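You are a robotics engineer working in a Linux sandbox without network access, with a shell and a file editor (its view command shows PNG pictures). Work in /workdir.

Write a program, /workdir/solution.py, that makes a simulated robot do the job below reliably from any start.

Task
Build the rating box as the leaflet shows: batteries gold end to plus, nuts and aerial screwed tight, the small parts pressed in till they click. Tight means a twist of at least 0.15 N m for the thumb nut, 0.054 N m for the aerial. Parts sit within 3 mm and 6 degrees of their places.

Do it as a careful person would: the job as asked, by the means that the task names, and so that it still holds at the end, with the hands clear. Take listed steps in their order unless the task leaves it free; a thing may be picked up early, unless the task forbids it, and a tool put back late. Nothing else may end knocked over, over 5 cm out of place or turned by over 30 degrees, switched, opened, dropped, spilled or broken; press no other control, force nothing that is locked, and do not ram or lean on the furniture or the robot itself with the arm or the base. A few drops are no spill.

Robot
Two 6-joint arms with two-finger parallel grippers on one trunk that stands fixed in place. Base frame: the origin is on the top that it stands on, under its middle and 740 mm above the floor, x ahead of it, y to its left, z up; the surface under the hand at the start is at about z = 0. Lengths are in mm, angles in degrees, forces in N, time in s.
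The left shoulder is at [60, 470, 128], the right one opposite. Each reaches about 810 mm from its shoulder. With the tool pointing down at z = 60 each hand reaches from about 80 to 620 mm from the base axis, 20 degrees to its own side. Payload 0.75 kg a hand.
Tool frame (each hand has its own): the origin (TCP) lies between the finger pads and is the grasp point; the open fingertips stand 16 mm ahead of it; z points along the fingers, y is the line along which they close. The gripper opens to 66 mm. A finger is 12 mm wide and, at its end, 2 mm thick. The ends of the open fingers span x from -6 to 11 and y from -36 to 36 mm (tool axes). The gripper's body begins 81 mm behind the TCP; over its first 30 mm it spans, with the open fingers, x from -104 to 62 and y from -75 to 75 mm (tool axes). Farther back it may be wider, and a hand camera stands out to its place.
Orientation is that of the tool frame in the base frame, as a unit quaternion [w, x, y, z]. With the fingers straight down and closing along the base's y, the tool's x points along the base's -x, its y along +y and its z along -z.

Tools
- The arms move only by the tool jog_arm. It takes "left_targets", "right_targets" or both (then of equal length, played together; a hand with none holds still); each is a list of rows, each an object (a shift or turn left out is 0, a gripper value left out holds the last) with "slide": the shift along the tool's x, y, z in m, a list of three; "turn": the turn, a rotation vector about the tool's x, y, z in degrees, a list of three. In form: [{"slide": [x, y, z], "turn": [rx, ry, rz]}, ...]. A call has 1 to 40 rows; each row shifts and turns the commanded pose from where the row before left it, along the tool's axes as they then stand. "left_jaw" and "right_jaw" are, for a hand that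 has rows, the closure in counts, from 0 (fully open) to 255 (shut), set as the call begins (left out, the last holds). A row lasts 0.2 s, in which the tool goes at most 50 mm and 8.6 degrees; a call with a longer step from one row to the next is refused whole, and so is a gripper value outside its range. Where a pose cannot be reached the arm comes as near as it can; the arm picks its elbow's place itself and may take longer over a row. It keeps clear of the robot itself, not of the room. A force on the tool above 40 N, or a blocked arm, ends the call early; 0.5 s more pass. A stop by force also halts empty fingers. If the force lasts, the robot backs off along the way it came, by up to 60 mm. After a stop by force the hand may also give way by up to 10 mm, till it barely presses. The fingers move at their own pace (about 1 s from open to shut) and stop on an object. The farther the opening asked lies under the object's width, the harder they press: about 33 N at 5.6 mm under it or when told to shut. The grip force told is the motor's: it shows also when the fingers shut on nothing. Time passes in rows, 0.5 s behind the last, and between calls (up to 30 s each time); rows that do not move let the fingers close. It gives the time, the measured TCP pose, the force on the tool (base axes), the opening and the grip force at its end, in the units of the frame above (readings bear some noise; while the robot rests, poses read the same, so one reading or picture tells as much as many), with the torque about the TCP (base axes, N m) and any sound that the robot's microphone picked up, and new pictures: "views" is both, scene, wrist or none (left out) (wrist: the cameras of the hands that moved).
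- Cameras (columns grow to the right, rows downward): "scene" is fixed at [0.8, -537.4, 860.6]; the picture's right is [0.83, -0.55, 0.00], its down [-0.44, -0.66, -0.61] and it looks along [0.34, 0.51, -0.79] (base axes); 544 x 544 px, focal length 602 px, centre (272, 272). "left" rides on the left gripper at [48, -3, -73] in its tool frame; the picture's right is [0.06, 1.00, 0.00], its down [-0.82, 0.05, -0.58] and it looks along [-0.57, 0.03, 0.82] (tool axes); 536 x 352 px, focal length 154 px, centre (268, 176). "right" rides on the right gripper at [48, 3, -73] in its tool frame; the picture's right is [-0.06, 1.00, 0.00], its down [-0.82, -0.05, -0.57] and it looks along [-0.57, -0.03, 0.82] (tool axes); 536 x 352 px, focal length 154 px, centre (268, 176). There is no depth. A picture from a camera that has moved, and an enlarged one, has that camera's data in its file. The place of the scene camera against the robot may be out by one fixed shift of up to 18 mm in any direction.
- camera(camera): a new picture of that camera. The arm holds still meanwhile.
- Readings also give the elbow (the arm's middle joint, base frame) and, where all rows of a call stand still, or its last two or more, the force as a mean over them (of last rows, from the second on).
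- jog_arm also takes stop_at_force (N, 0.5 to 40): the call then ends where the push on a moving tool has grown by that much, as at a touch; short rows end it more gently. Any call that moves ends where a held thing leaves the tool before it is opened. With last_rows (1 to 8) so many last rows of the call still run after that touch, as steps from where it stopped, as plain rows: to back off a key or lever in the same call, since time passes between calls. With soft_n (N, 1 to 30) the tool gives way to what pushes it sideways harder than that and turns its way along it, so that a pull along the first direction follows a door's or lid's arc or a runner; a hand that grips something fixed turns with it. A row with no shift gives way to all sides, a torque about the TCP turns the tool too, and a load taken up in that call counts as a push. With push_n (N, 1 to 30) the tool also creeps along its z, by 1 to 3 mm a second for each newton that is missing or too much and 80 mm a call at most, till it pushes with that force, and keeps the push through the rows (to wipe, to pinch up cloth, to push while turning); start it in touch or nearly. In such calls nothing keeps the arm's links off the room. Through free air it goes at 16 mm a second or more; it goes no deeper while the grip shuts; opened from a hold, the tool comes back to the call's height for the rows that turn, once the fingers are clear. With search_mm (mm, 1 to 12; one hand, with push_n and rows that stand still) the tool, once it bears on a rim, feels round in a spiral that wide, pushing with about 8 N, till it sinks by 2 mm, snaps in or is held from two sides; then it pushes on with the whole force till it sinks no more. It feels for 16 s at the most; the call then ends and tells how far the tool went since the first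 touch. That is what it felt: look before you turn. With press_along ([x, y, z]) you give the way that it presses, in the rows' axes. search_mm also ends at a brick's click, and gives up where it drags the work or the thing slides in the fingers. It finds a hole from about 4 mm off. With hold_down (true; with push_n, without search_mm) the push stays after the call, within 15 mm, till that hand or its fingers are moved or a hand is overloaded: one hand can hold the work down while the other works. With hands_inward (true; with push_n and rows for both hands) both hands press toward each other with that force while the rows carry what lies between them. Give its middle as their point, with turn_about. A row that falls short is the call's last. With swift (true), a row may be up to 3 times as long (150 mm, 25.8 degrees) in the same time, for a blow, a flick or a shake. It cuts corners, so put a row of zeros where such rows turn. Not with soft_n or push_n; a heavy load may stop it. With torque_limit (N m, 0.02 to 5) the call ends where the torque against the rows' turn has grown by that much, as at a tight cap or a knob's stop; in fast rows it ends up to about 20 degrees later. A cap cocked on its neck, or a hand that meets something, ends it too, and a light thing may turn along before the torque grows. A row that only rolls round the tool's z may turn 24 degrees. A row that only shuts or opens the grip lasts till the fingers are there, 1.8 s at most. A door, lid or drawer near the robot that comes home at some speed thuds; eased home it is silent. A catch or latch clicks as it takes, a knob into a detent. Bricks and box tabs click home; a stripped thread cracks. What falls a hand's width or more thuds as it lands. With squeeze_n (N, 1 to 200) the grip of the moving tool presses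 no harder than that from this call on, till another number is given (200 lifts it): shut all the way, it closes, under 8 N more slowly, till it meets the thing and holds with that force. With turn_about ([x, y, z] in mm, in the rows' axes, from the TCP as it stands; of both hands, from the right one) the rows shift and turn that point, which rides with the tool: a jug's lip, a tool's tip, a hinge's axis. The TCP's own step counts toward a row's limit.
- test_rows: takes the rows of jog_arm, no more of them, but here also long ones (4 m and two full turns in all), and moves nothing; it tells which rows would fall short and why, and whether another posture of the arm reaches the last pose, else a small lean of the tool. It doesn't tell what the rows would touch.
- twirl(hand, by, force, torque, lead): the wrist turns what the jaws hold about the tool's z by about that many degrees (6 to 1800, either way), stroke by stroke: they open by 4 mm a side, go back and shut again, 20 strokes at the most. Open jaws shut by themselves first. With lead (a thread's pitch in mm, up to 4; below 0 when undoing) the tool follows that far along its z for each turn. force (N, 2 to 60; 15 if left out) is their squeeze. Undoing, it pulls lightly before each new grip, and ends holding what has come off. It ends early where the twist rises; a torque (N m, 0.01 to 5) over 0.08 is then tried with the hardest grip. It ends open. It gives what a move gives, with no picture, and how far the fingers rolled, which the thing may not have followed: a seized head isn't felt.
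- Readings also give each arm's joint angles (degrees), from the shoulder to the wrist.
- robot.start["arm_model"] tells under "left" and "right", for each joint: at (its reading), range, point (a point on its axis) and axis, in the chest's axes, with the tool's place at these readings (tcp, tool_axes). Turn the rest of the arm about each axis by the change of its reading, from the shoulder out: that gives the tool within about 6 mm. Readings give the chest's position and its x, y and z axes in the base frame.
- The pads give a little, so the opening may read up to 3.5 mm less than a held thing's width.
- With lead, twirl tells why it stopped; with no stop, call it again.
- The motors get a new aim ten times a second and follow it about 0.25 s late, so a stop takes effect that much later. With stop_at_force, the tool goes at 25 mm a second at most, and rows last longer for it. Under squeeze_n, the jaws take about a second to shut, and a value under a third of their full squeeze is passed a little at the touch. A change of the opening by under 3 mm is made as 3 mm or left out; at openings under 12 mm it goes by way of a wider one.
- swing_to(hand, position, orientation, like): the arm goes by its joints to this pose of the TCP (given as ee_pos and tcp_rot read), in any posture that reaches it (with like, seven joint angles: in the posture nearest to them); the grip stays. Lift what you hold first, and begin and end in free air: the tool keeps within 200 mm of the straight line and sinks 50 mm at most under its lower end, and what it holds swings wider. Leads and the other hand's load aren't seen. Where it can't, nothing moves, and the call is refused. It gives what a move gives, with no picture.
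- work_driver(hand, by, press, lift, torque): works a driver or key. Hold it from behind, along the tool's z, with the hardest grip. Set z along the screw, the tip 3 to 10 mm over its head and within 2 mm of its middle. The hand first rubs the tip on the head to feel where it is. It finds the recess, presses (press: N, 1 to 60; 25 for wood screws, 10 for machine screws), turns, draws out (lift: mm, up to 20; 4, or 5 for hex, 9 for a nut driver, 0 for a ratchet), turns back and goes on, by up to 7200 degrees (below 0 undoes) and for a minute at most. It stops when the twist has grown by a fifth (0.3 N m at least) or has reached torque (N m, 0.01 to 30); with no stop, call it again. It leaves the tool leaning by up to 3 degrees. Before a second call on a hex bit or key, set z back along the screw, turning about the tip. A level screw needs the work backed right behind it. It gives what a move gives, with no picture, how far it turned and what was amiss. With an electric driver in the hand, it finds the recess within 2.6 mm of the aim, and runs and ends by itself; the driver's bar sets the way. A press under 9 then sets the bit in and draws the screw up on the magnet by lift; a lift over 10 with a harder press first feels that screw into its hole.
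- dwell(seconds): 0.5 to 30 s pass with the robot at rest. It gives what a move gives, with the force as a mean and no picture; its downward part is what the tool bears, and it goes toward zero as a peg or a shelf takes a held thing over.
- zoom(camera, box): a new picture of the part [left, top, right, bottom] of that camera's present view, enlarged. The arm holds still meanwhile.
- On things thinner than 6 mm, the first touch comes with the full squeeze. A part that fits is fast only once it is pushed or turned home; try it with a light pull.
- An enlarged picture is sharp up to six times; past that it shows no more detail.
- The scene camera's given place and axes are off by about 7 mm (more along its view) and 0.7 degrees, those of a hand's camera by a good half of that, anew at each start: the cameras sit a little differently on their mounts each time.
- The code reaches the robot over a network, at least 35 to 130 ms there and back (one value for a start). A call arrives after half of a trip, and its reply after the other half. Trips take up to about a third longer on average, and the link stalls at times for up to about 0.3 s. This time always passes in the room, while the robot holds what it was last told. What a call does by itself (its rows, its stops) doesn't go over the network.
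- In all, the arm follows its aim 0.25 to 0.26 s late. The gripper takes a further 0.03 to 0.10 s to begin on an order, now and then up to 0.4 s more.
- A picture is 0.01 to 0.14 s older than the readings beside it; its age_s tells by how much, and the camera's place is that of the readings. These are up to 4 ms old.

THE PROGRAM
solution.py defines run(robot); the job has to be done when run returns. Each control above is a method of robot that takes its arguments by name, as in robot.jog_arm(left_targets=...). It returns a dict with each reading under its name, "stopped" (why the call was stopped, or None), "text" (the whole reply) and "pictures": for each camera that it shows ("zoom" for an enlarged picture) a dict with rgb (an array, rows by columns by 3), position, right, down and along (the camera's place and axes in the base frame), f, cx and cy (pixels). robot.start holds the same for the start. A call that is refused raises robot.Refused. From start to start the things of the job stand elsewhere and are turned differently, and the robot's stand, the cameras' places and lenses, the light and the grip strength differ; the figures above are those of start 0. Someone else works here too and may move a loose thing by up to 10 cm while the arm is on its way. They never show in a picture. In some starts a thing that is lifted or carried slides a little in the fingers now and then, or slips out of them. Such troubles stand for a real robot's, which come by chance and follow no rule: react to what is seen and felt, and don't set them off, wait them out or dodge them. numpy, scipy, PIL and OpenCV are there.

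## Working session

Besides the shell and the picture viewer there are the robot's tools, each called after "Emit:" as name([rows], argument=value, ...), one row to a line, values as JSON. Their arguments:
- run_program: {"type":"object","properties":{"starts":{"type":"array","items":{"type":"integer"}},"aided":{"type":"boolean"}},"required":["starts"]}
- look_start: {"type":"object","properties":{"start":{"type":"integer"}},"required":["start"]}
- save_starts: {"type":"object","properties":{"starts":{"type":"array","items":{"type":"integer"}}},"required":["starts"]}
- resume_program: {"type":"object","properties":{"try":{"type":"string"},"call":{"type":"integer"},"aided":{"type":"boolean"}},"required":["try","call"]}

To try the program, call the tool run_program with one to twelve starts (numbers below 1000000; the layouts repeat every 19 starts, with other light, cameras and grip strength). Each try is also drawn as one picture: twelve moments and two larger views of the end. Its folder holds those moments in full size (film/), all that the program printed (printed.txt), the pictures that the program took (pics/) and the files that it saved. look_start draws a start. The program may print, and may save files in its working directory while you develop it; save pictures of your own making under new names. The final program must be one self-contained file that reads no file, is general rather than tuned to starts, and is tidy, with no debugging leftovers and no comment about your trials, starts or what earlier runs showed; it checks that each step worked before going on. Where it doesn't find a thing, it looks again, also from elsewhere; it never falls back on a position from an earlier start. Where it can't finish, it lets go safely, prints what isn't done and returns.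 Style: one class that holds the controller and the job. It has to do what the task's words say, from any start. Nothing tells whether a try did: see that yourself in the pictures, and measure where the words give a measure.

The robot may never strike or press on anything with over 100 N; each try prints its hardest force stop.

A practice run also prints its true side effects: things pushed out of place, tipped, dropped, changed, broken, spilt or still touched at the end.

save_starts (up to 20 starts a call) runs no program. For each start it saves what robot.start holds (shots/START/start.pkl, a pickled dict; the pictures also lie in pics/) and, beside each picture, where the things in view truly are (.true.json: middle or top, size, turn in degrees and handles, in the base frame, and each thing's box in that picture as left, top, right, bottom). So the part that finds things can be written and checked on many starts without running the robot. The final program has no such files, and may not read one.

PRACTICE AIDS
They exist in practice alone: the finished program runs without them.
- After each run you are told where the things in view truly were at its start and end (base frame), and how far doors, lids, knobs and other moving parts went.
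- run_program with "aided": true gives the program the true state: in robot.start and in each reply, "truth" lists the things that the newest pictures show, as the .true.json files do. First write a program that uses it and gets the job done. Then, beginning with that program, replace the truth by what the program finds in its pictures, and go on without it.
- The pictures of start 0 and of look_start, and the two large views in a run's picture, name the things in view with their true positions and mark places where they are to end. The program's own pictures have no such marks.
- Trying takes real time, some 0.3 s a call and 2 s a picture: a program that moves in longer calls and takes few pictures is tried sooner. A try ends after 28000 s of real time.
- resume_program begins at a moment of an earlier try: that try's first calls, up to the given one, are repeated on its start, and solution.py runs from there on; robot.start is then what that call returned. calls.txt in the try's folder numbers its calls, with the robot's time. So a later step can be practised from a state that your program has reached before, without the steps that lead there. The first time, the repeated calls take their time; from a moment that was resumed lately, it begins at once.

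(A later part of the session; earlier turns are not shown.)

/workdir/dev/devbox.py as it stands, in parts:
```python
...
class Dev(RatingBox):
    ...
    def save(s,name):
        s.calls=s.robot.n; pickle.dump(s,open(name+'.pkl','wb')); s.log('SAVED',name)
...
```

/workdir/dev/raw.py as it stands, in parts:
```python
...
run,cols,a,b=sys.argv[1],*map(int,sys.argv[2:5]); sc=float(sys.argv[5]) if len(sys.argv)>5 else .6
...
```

```bash
cd /workdir; python - <<'EOF'
from PIL import Image
ims=[Image.open(f'runs/098_start{s}/film.png') for s in (154,156,159,149)]
ims=[i.crop((0,600,1280,1000)) for i in ims]
o=Image.new('RGB',(1280,1600))
for k,i in enumerate(ims): o.paste(i,(0,400*k))
o.save('v/b.png')
EOF
grep -n "def insert" -A62 src/h_handle.py; grep -n "def look_over" -A16 src/*.py;  grep -n "def come_back" -A22 src/*.py; grep -n "def put_aside" -A22 src/*.py; cat dev/raw.py | head -30; for s in 154 156; do ls runs/098_start$s/pics | grep png | wc -l; done
```

```text
269:    def insert(self, hand, thing, base, seat):
270-        """Sets the held thing into its place, with a new look and aim after each miss. Gives whether it went in."""
271-        self.travel(hand, shifted(self.tool_for(thing, self.where(base) @ seat), z=STANDOFF))
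272-        self.sight(hand, thing, base, seat)
273-        self.hover(hand, thing, base, seat, 2.5)
274-        if self.rehearsal:
275-            self.recall()
276-        aside, self.clicked = np.zeros(2), False
277-        for search in (5, 6, 8) if thing is self.hood else (2.5, 2.5, 3, 3, 4):
278-            self.sight(hand, thing, base, seat)
279-            self.hover(hand, thing, base, seat, 0.6, aside)
280-            before = self.offset(thing, base, seat)[0]
281-            entered, miss = self.push_in(hand, thing, base, seat, search)
282-            if entered:
283-                return True
284-            aside = 0.7 * np.clip(before - miss, -1.5, 1.5)[:2]
285-            self.relax(hand)
286-            self.rise(hand, max(ENTRIES[thing.kind][0] + 6 - self.offset(thing, base, seat)[0][2], 6), pace=6)
287-        self.rise(hand, STANDOFF)
288-        return False
289-
290-    def inspect(self, hand, thing, base, seat):
291-        """Measures a thing that was let go in its place, if need be from farther off. Gives its offset and lean."""
292-        for last in (False, False, True):
293-            if last:
294-                self.rise(hand, 15 + bounds(thing.shape)[1][2] / 2)
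295-                self.glide(hand, self.line_to(hand, self.where(hand) @ pose(x=15)), pace=10)
296-            picture = self.look_at(hand, self.box_of(thing), 25, 2.5)
297-            if thing is self.hood:
298-                self.loosen(self.chassis, (3, 3, 0, 0, 0, 0.5))
299-            else:
300-                self.measure_base(picture, base)
301-            if self.track(picture, thing, 0.1):
302-                return self.offset(thing, base, seat)
303-            self.loosen(thing, (2.5, 2.5, 2.5, 7, 7, 3))
304-        self.lose(thing, fell=True)
305-        raise RuntimeError(f"the {thing.kind} did not stay in its place")
306-
307-    def thumb(self, hand, thing, force):
308-        """Presses on the highest part of a thing with the shut fingertips."""
309-        placed = self.where(thing)
310-        ends = [(0, 0, -14), (0, 0, 14)] if thing.kind == "battery" else [(0, 0, bounds(thing.shape)[1][2])]
311-        point = max(carry(placed, ends), key=lambda each: each[2]) + (0, 0, 7 * (thing.kind == "battery"))
312-        tool = self.where(hand)
313-        tool = shifted(tool, *point - carry(tool, (3.5, 0, FINGERTIP)))
314-        self.set_jaws(hand, 0, rest=2)
315-        self.settle(hand, shifted(tool, z=6), 1.0)
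316-        clicked_before = self.clicked
317-        self.press(hand, 8)
318-        if clicked_before or not self.clicked:
319-            self.press(hand, force)
320-        self.relax(hand)
321-        self.rise(hand, 20, pace=10)
322-        self.set_jaws(hand, 3 * JAW_SLACK, rest=2)
323-
324-    def secure(self, hand, thing, base, seat):
325-        """Sees to it that a thing which was let go in its place sits right."""
326-        for force in (20, 30, None):
327-            miss, lean = self.inspect(hand, thing, base, seat)
328-            highest, steepest = (2.3, 3) if thing is self.board else (3, 8 if self.clicked else 4.5)
329-            sits = norm(miss[:2]) < 2.5 and miss[2] < highest and lean < steepest
330-            if sits and (self.clicked or thing.kind not in CLICKING or not force):
331-                self.put(thing, base, seat, (0.2, 0.2, 0.2, 0.1, 0.1, 0.05))
src/h_handle.py:343:    def look_over(self, thing):
src/h_handle.py-344-        """Checks that a part which lies loose in its place has stayed there, from where it was seen to sit right."""
src/h_handle.py-345-        base, seat = next(step[1:] for step in self.begun if step[0] is thing)
src/h_handle.py-346-        hand, tool = thing.seen_from
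src/h_handle.py-347-        self.park(OTHER[hand])
src/h_handle.py-348-        self.travel(hand, shifted(self.where(base) @ tool, z=30), opening=FULL_OPENING)
src/h_handle.py-349-        self.measure_base(self.look_at(hand, self.box_of(thing), 25, 2.5), base)
src/h_handle.py-350-        self.settle(hand, self.where(base) @ tool, 3)
src/h_handle.py-351-        thing.fitted = False
src/h_handle.py-352-        self.put(thing, base, seat, (1, 1, 3, 4, 4, 2))
src/h_handle.py-353-        self.secure(hand, thing, base, seat)
src/h_handle.py-354-
src/h_handle.py-355-    def roll_range(self, hand):
src/h_handle.py-356-        """How far the wrist can roll back and forth from where it is, with the hand clear of everything."""
src/h_handle.py-357-        tool, room, points = self.where(hand), self.room(), gripper_points(30)
src/h_handle.py-358-        ends = []
src/h_handle.py-359-        for turns in np.outer((-1, 1), np.arange(20, 111, 10)):
src/h_handle.py:433:    def come_back(self, hand, thing, base, seat, grip):
src/h_handle.py-434-        """Returns to a thing that was left in its place before it was made fast, and finishes with it."""
src/h_handle.py-435-        self.put(thing, base, shifted(seat, z=2), (0.4, 0.4, 3, 0.5, 0.5, 0.1))
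src/h_handle.py-436-        self.park(OTHER[hand])
src/h_handle.py-437-        self.travel(hand, shifted(self.where(thing) @ grip, z=70), opening=width_of(thing.kind, grip) + 9)
src/h_handle.py-438-        for above in (50, 25):
src/h_handle.py-439-            self.settle(hand, shifted(self.where(thing) @ grip, z=above), 1.5)
src/h_handle.py-440-            height = max(self.inspect(hand, thing, base, seat)[0][2], 0)
src/h_handle.py-441-        if thing.kind in THREADS:
src/h_handle.py-442-            self.settle(hand, self.where(thing) @ grip, 0.6)
src/h_handle.py-443-            self.screw(hand, thing, base, seat, height)
src/h_handle.py-444-        else:
src/h_handle.py-445-            self.secure(hand, thing, base, seat)
src/h_handle.py:168:    def put_aside(self, thing):
src/h_handle.py-169-        """Puts a held thing on free table."""
src/h_handle.py-170-        hand, room = self.holder(thing), self.room()
src/h_handle.py-171-        best = cheapest(self.placing(thing, hand, inverse(thing.pose), stop, room)
src/h_handle.py-172-                        for stop in self.stopovers(thing, self.where(thing), room))
src/h_handle.py-173-        if math.isinf(best[0]):
src/h_handle.py-174-            raise RuntimeError(f"there is no room to put the {thing.kind} down")
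src/h_handle.py-175-        self.set_down(hand, thing, best[1])
src/h_handle.py-176-
src/h_handle.py-177-    def back_away(self, hand):
src/h_handle.py-178-        self.glide(hand, self.line_to(hand, self.where(hand) @ pose(z=-60)), pace=15)
src/h_handle.py-179-        self.park(hand)
src/h_handle.py-180-
src/h_handle.py-181-    # ------------------------------------------------------------ fitting
src/h_handle.py-182-
src/h_handle.py-183-    def offset(self, thing, base, seat):
src/h_handle.py-184-        """How far a thing is from its seat, along the base axes, and how far it leans."""
src/h_handle.py-185-        placed, goal = self.where(thing), self.where(base) @ seat
src/h_handle.py-186-        axis = 2 if thing.kind in ROUND else slice(3)
src/h_handle.py-187-        return (placed - goal)[:3, 3], math.degrees(np.abs(placed - goal)[:3, axis].max())
src/h_handle.py-188-
src/h_handle.py-189-    def measure_base(self, picture, base):
src/h_handle.py-190-        """Measures the box, which may have shifted on the table."""
"""montage of a plain run's pictures: RUN cols firstcall lastcall"""
import sys,glob,os,json
from PIL import Image,ImageDraw
run,cols,a,b=sys.argv[1],*map(int,sys.argv[2:5]); sc=float(sys.argv[5]) if len(sys.argv)>5 else .6
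calls=[l.split() for l in open(f'/workdir/runs/{run}/calls.txt')]; z=[c for c in calls if c[3]=='zoom']
P=sorted(glob.glob(f'/workdir/runs/{run}/pics/*_zoom.png'),key=lambda f:int(os.path.basename(f).split('_')[0]))
L=[(c,f) for c,f in zip(z,P) if a<=int(c[0])<=b]; w,h=int(536*sc),int(352*sc)
o=Image.new('RGB',(cols*w,-(-len(L)//cols)*h))
for i,(c,f) in enumerate(L):
    d=json.load(open(f[:-3]+'json')); im=Image.open(f).convert('RGB').point(lambda v:255*(v/255)**.75).resize((w,h),Image.LANCZOS)
    ImageDraw.Draw(im).text((2,2),f"{c[0]} {c[1]}s {[round(x) for x in d['position']]}",fill=(255,255,0)); o.paste(im,((i%cols)*w,(i//cols)*h))
o.save('/workdir/v/a.png'); print(len(z),len(P),len(L))
139
103
```

View /workdir/v/b.png

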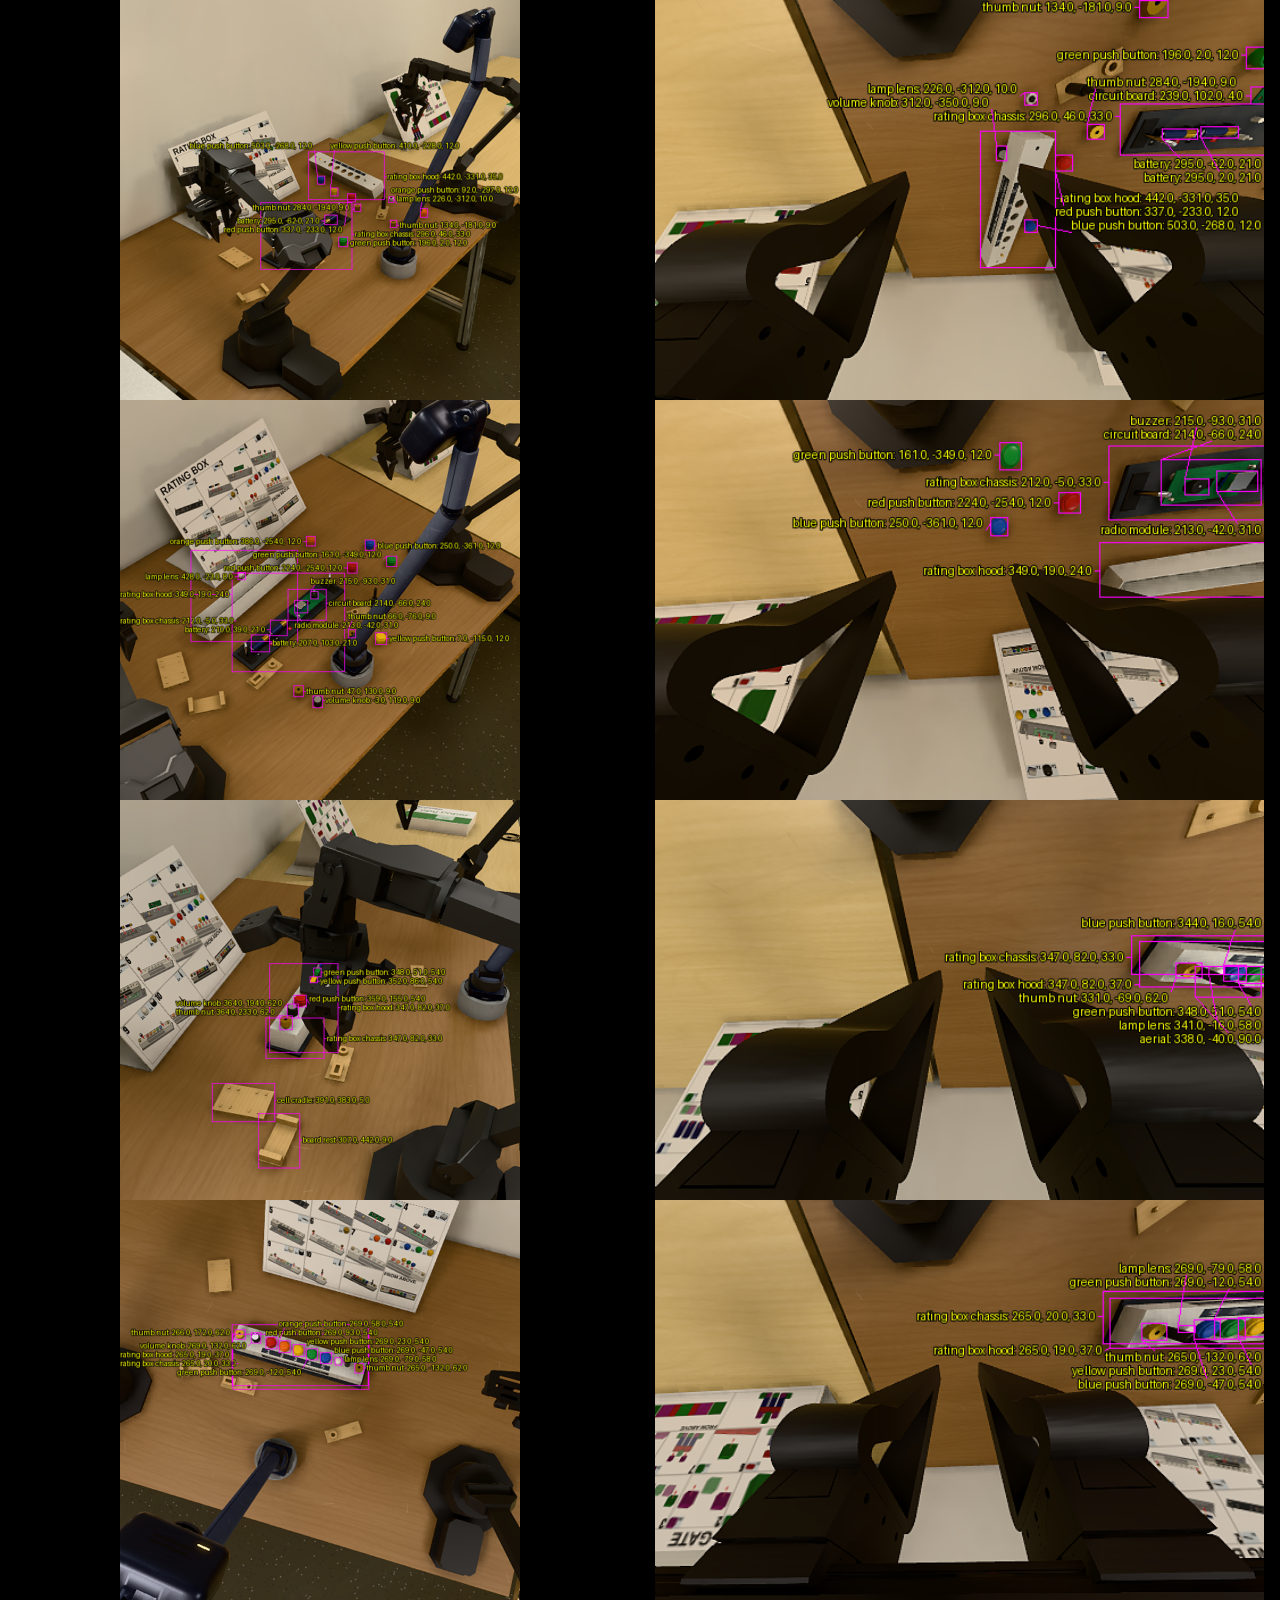

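```bash
cd /workdir; python dev/raw.py 098_start156 6 215 300 .45; cp v/a.png v/c.png; python dev/raw.py 098_start154 6 215 330 .45
```

```text
100 100 21
136 136 22
```

View /workdir/v/c.png

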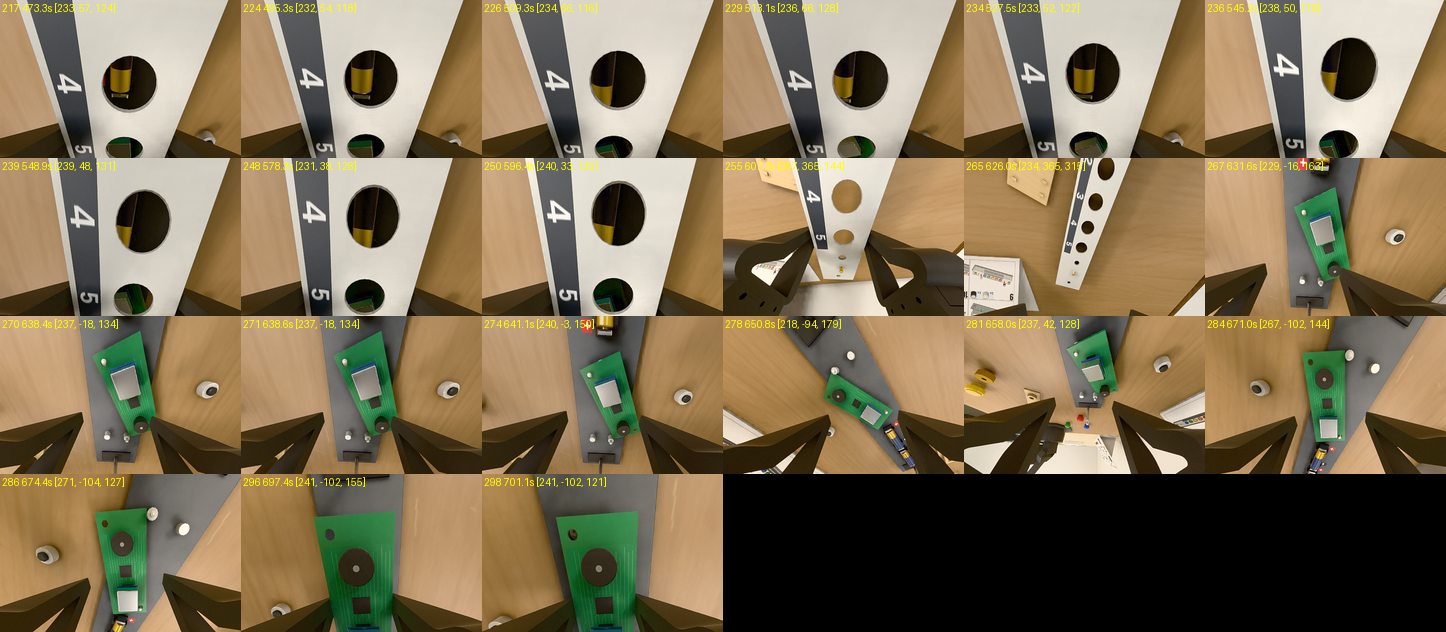

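View /workdir/v/a.png

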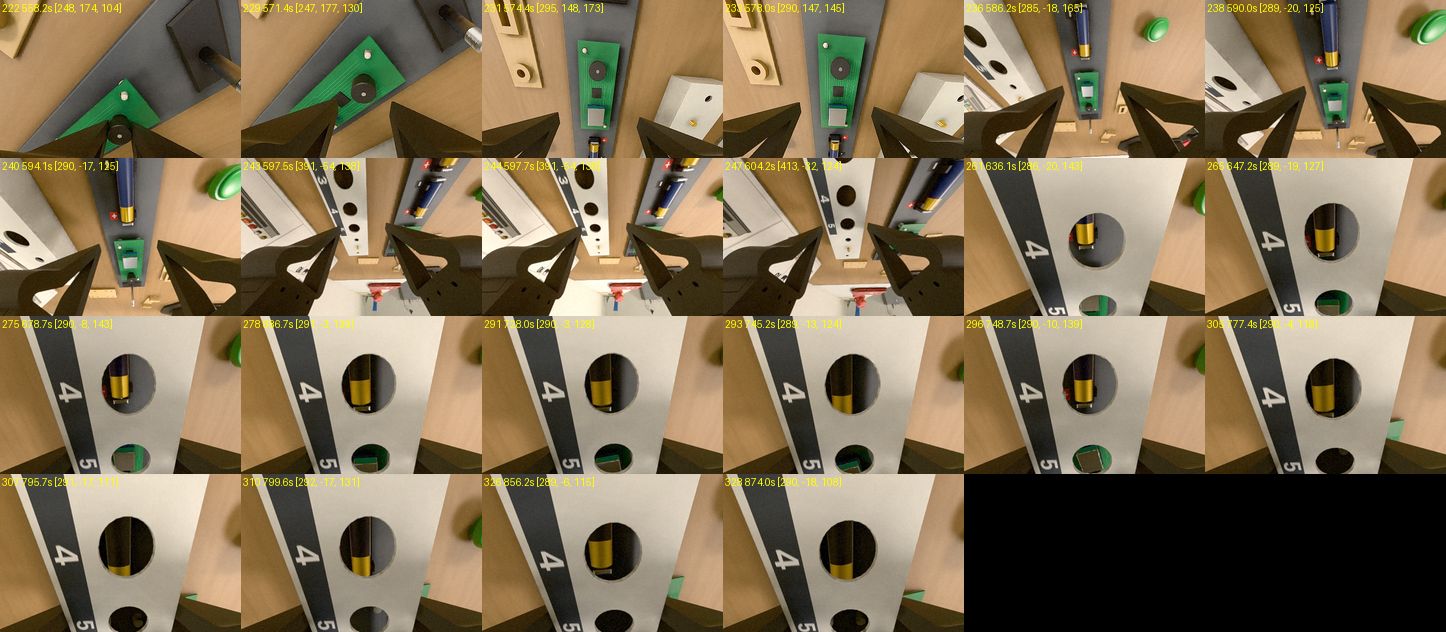

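```bash
cd /workdir; cmp solution.py runs/098_start160/solution.py && echo same; python dev/raw.py 098_start149 3 640 672 .7; python - <<'EOF'
from PIL import Image
import glob
a=Image.open('v/a.png')
import subprocess
subprocess.run('python dev/raw.py 098_start159 3 1085 1118 .7',shell=True)
b=Image.open('v/a.png')
f=[Image.open(sorted(glob.glob(f'runs/098_start{s}/film/*'))[k]).convert('RGB').resize((560,560)) for s,k in ((149,-1),(159,-1))]
o=Image.new('RGB',(1130,a.height+b.height+560)); o.paste(a,(0,0)); o.paste(b,(0,a.height))
for i,x in enumerate(f): o.paste(x,(565*i,a.height+b.height))
o.save('v/b.png')
EOF
```

```text
same
127 127 2
255 255 2
Traceback (most recent call last):
  File "<stdin>", line 8, in <module>
    im.load()
    ~~~~~~~^^
    raise _get_oserror(err_code, encoder=False)
OSError: broken data stream when reading image file
```

View /workdir/v/b.png

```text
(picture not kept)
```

```bash
cd /workdir; python dev/raw.py 098_start149 4 620 672 .6; cp v/a.png v/d.png; python dev/raw.py 098_start159 6 940 1118 .42; cp v/a.png v/e.png; python - <<'EOF'
from PIL import Image
a,b=Image.open('v/d.png'),Image.open('v/e.png')
o=Image.new('RGB',(max(a.width,b.width),a.height+b.height)); o.paste(a,(0,0)); o.paste(b,(0,a.height)); o.save('v/f.png')
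EOF
grep -n "def push_in" -A30 src/h_handle.py; grep -n "def hover" -A22 src/h_handle.py; grep -n "def sight\b" -A25 src/h_handle.py; grep -n "def rehearse" -A32 src/h_handle.py; grep -n "ENTRIES =" -A8 src/*.py
```

```text
127 127 5
255 255 29
244:    def push_in(self, hand, thing, base, seat, search):
245-        """Sets the held thing down on its place and pushes it in. Gives whether it is in, and how far off it first touched."""
246-        rim, rest = ENTRIES[thing.kind]
247-        low = min((rim + rest) / 2, rim - 2.5, rest + 5)
248-        surely_low = SURELY_IN.get(thing.kind, low)
249-        farthest = 10 if thing is self.hood else 4  # under the hood the chassis may shift unseen
250-
251-        def measure(limit):
252-            miss, lean = (np.zeros(3), 0) if self.clicked else self.gauge(hand, thing, base, seat)
253-            return miss, -3 < miss[2] < limit and norm(miss[:2]) < farthest and lean < 9
254-
255-        self.press(hand, 5, 11)
256-        first, entered = measure(surely_low)
257-        caught = entered
258-        if not entered and norm(first[:2]) < search + 1:
259-            caught = "it sank" in (self.press(hand, 8, rows=2, search_mm=search)["stopped"] or "")
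260-            miss, entered = measure(low if caught else surely_low)
261-            caught |= thing.kind in ROUND and norm(miss[:2]) < 2
262-        if thing.kind in CLICKING and (entered or caught):
263-            for force in (10, 15, 20):
264-                if not self.clicked:
265-                    self.press(hand, force)
266-            entered = self.clicked if thing.kind == "radio" else measure(surely_low)[1]  # the radio hides its own plug
267-        return entered, first
268-
269-    def insert(self, hand, thing, base, seat):
270-        """Sets the held thing into its place, with a new look and aim after each miss. Gives whether it went in."""
271-        self.travel(hand, shifted(self.tool_for(thing, self.where(base) @ seat), z=STANDOFF))
272-        self.sight(hand, thing, base, seat)
273-        self.hover(hand, thing, base, seat, 2.5)
274-        if self.rehearsal:
230:    def hover(self, hand, thing, base, seat, within, aside=(0, 0)):
231-        """Brings the held thing to just above its seat."""
232-        tool = shifted(self.tool_for(thing, self.where(base) @ seat), *aside, ENTRIES[thing.kind][0] + 3.5)
233-        self.settle(hand, tool, within, bounds(thing.shape)[1][0])
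234-
235-    def gauge(self, hand, thing, base, seat):
236-        """Sees the offset and lean of a thing while it is pressed and the arm flexes; the estimate stays as it is."""
237-        before, felt = self.snapshot(), self.offset(thing, base, seat)[0]
238-        self.loosen(self.root(base), (1, 1, 3, 0.3, 0.3, 0.2))
239-        self.sight(hand, thing, base, seat)
240-        seen, lean = self.offset(thing, base, seat)
241-        self.restore(before)
242-        return np.append(seen[:2], max(seen[2], felt[2])), lean  # either height errs on the low side
243-
244-    def push_in(self, hand, thing, base, seat, search):
245-        """Sets the held thing down on its place and pushes it in. Gives whether it is in, and how far off it first touched."""
246-        rim, rest = ENTRIES[thing.kind]
247-        low = min((rim + rest) / 2, rim - 2.5, rest + 5)
248-        surely_low = SURELY_IN.get(thing.kind, low)
249-        farthest = 10 if thing is self.hood else 4  # under the hood the chassis may shift unseen
250-
251-        def measure(limit):
252-            miss, lean = (np.zeros(3), 0) if self.clicked else self.gauge(hand, thing, base, seat)
221:    def sight(self, hand, thing, base, seat):
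222-        """Measures the held thing, and what it goes onto, in one picture."""
223-        around = carry(self.where(base) @ seat, corners((-20, -20, 0), (20, 20, 0)))
224-        ahead = carry(self.where(hand), [(70, 0, 40), (3, 0, 12), (-20, 0, 16)])
225-        picture = self.look_at(hand, np.vstack([ahead, around]), 3, 2.0)
226-        self.check_grip(picture, thing)
227-        if thing is not self.hood:
228-            self.measure_base(picture, base)
229-
230-    def hover(self, hand, thing, base, seat, within, aside=(0, 0)):
231-        """Brings the held thing to just above its seat."""
232-        tool = shifted(self.tool_for(thing, self.where(base) @ seat), *aside, ENTRIES[thing.kind][0] + 3.5)
233-        self.settle(hand, tool, within, bounds(thing.shape)[1][0])
234-
235-    def gauge(self, hand, thing, base, seat):
236-        """Sees the offset and lean of a thing while it is pressed and the arm flexes; the estimate stays as it is."""
237-        before, felt = self.snapshot(), self.offset(thing, base, seat)[0]
238-        self.loosen(self.root(base), (1, 1, 3, 0.3, 0.3, 0.2))
239-        self.sight(hand, thing, base, seat)
240-        seen, lean = self.offset(thing, base, seat)
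241-        self.restore(before)
242-        return np.append(seen[:2], max(seen[2], felt[2])), lean  # either height errs on the low side
243-
244-    def push_in(self, hand, thing, base, seat, search):
245-        """Sets the held thing down on its place and pushes it in. Gives whether it is in, and how far off it first touched."""
246-        rim, rest = ENTRIES[thing.kind]
199:    def rehearse(self, thing, move):
200-        """Measures the chassis from the pose in which the hand will hide it with this thing."""
201-        hand, chassis = move.hand, self.chassis
202-        tool = shifted(move.goal @ move.grip, z=ENTRIES[thing.kind][0] + 3.5)
203-        on_chassis = inverse(self.where(chassis)) @ tool
204-        self.park(OTHER[hand])
205-        self.travel(hand, shifted(tool, z=STANDOFF), opening=FULL_OPENING)
206-        for within in (None, 3, 2):
207-            if within:
208-                self.settle(hand, self.where(chassis) @ on_chassis, within)
209-            self.measure_base(self.look_at(hand, carry(self.where(hand), [(60, 0, 50), (-150, 0, 50)]), 36, 2), chassis)
210-        self.rehearsal = hand, self.arms[hand].q, inverse(self.where(hand)) @ self.where(chassis)
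211-        self.rise(hand, STANDOFF)
212-
213-    def recall(self):
214-        """Puts the estimate of the chassis where the rehearsal saw it."""
215-        (hand, q, seen), self.rehearsal = self.rehearsal, None
216-        arm = self.arms[hand]
217-        now, arm.q = arm.q, q
218-        self.chassis.pose = self.where(hand) @ seen
219-        arm.q = now
220-
221-    def sight(self, hand, thing, base, seat):
222-        """Measures the held thing, and what it goes onto, in one picture."""
223-        around = carry(self.where(base) @ seat, corners((-20, -20, 0), (20, 20, 0)))
224-        ahead = carry(self.where(hand), [(70, 0, 40), (3, 0, 12), (-20, 0, 16)])
225-        picture = self.look_at(hand, np.vstack([ahead, around]), 3, 2.0)
226-        self.check_grip(picture, thing)
227-        if thing is not self.hood:
228-            self.measure_base(picture, base)
229-
230-    def hover(self, hand, thing, base, seat, within, aside=(0, 0)):
231-        """Brings the held thing to just above its seat."""
src/b_shapes.py:243:ENTRIES = {"battery": (10.5, 5.5), "board": (6, 0), "radio": (6, 3.5), "buzzer": (5.5, 1), "hood": (15, 0), "nut": (11.2, 7),
src/b_shapes.py-244-           "knob": (11.5, 1), "lens": (5.2, 1), "aerial": (9.3, 3), **{colour: (11, 2) for colour in BUTTON_COLOURS}}
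src/b_shapes.py-245-SURELY_IN = {"aerial": 2.5, "radio": 1.8}  # heights under which these are in; above them it takes a search to tell
src/b_shapes.py-246-CLICKING = ("battery", "radio", "buzzer", "knob", "lens") + BUTTON_COLOURS
src/b_shapes.py-247-PASSABLE = ("radio", "buzzer", "nut", "knob", "lens") + BUTTON_COLOURS  # from hand to hand
src/b_shapes.py-248-# For each screwed part: the twist that counts as tight (N m), the thread's pitch, and the degrees a row at which it is run down.
src/b_shapes.py-249-THREADS = {"nut": (0.15, 1.25, 22.0), "aerial": (0.054, 1.0, 6.0)}
src/b_shapes.py-250-PITCHES = (0, -10, 10, -15, 15, -20, 20, -26, -32, 35, -44, -55)
src/b_shapes.py-251-
```

View /workdir/v/f.png

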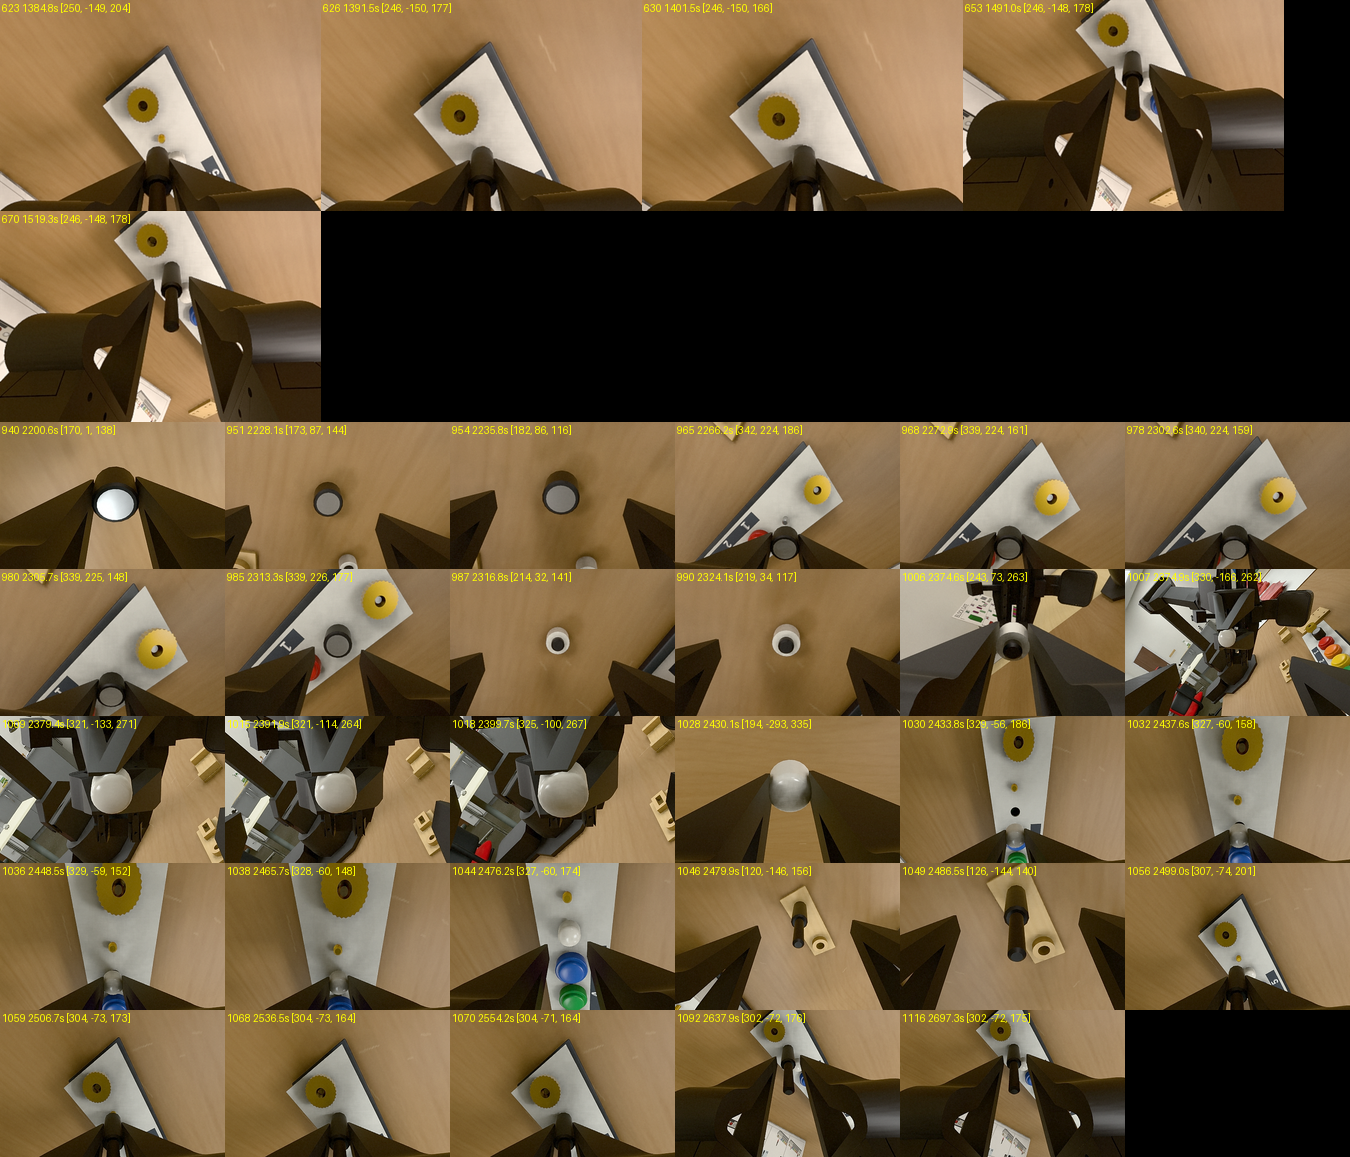

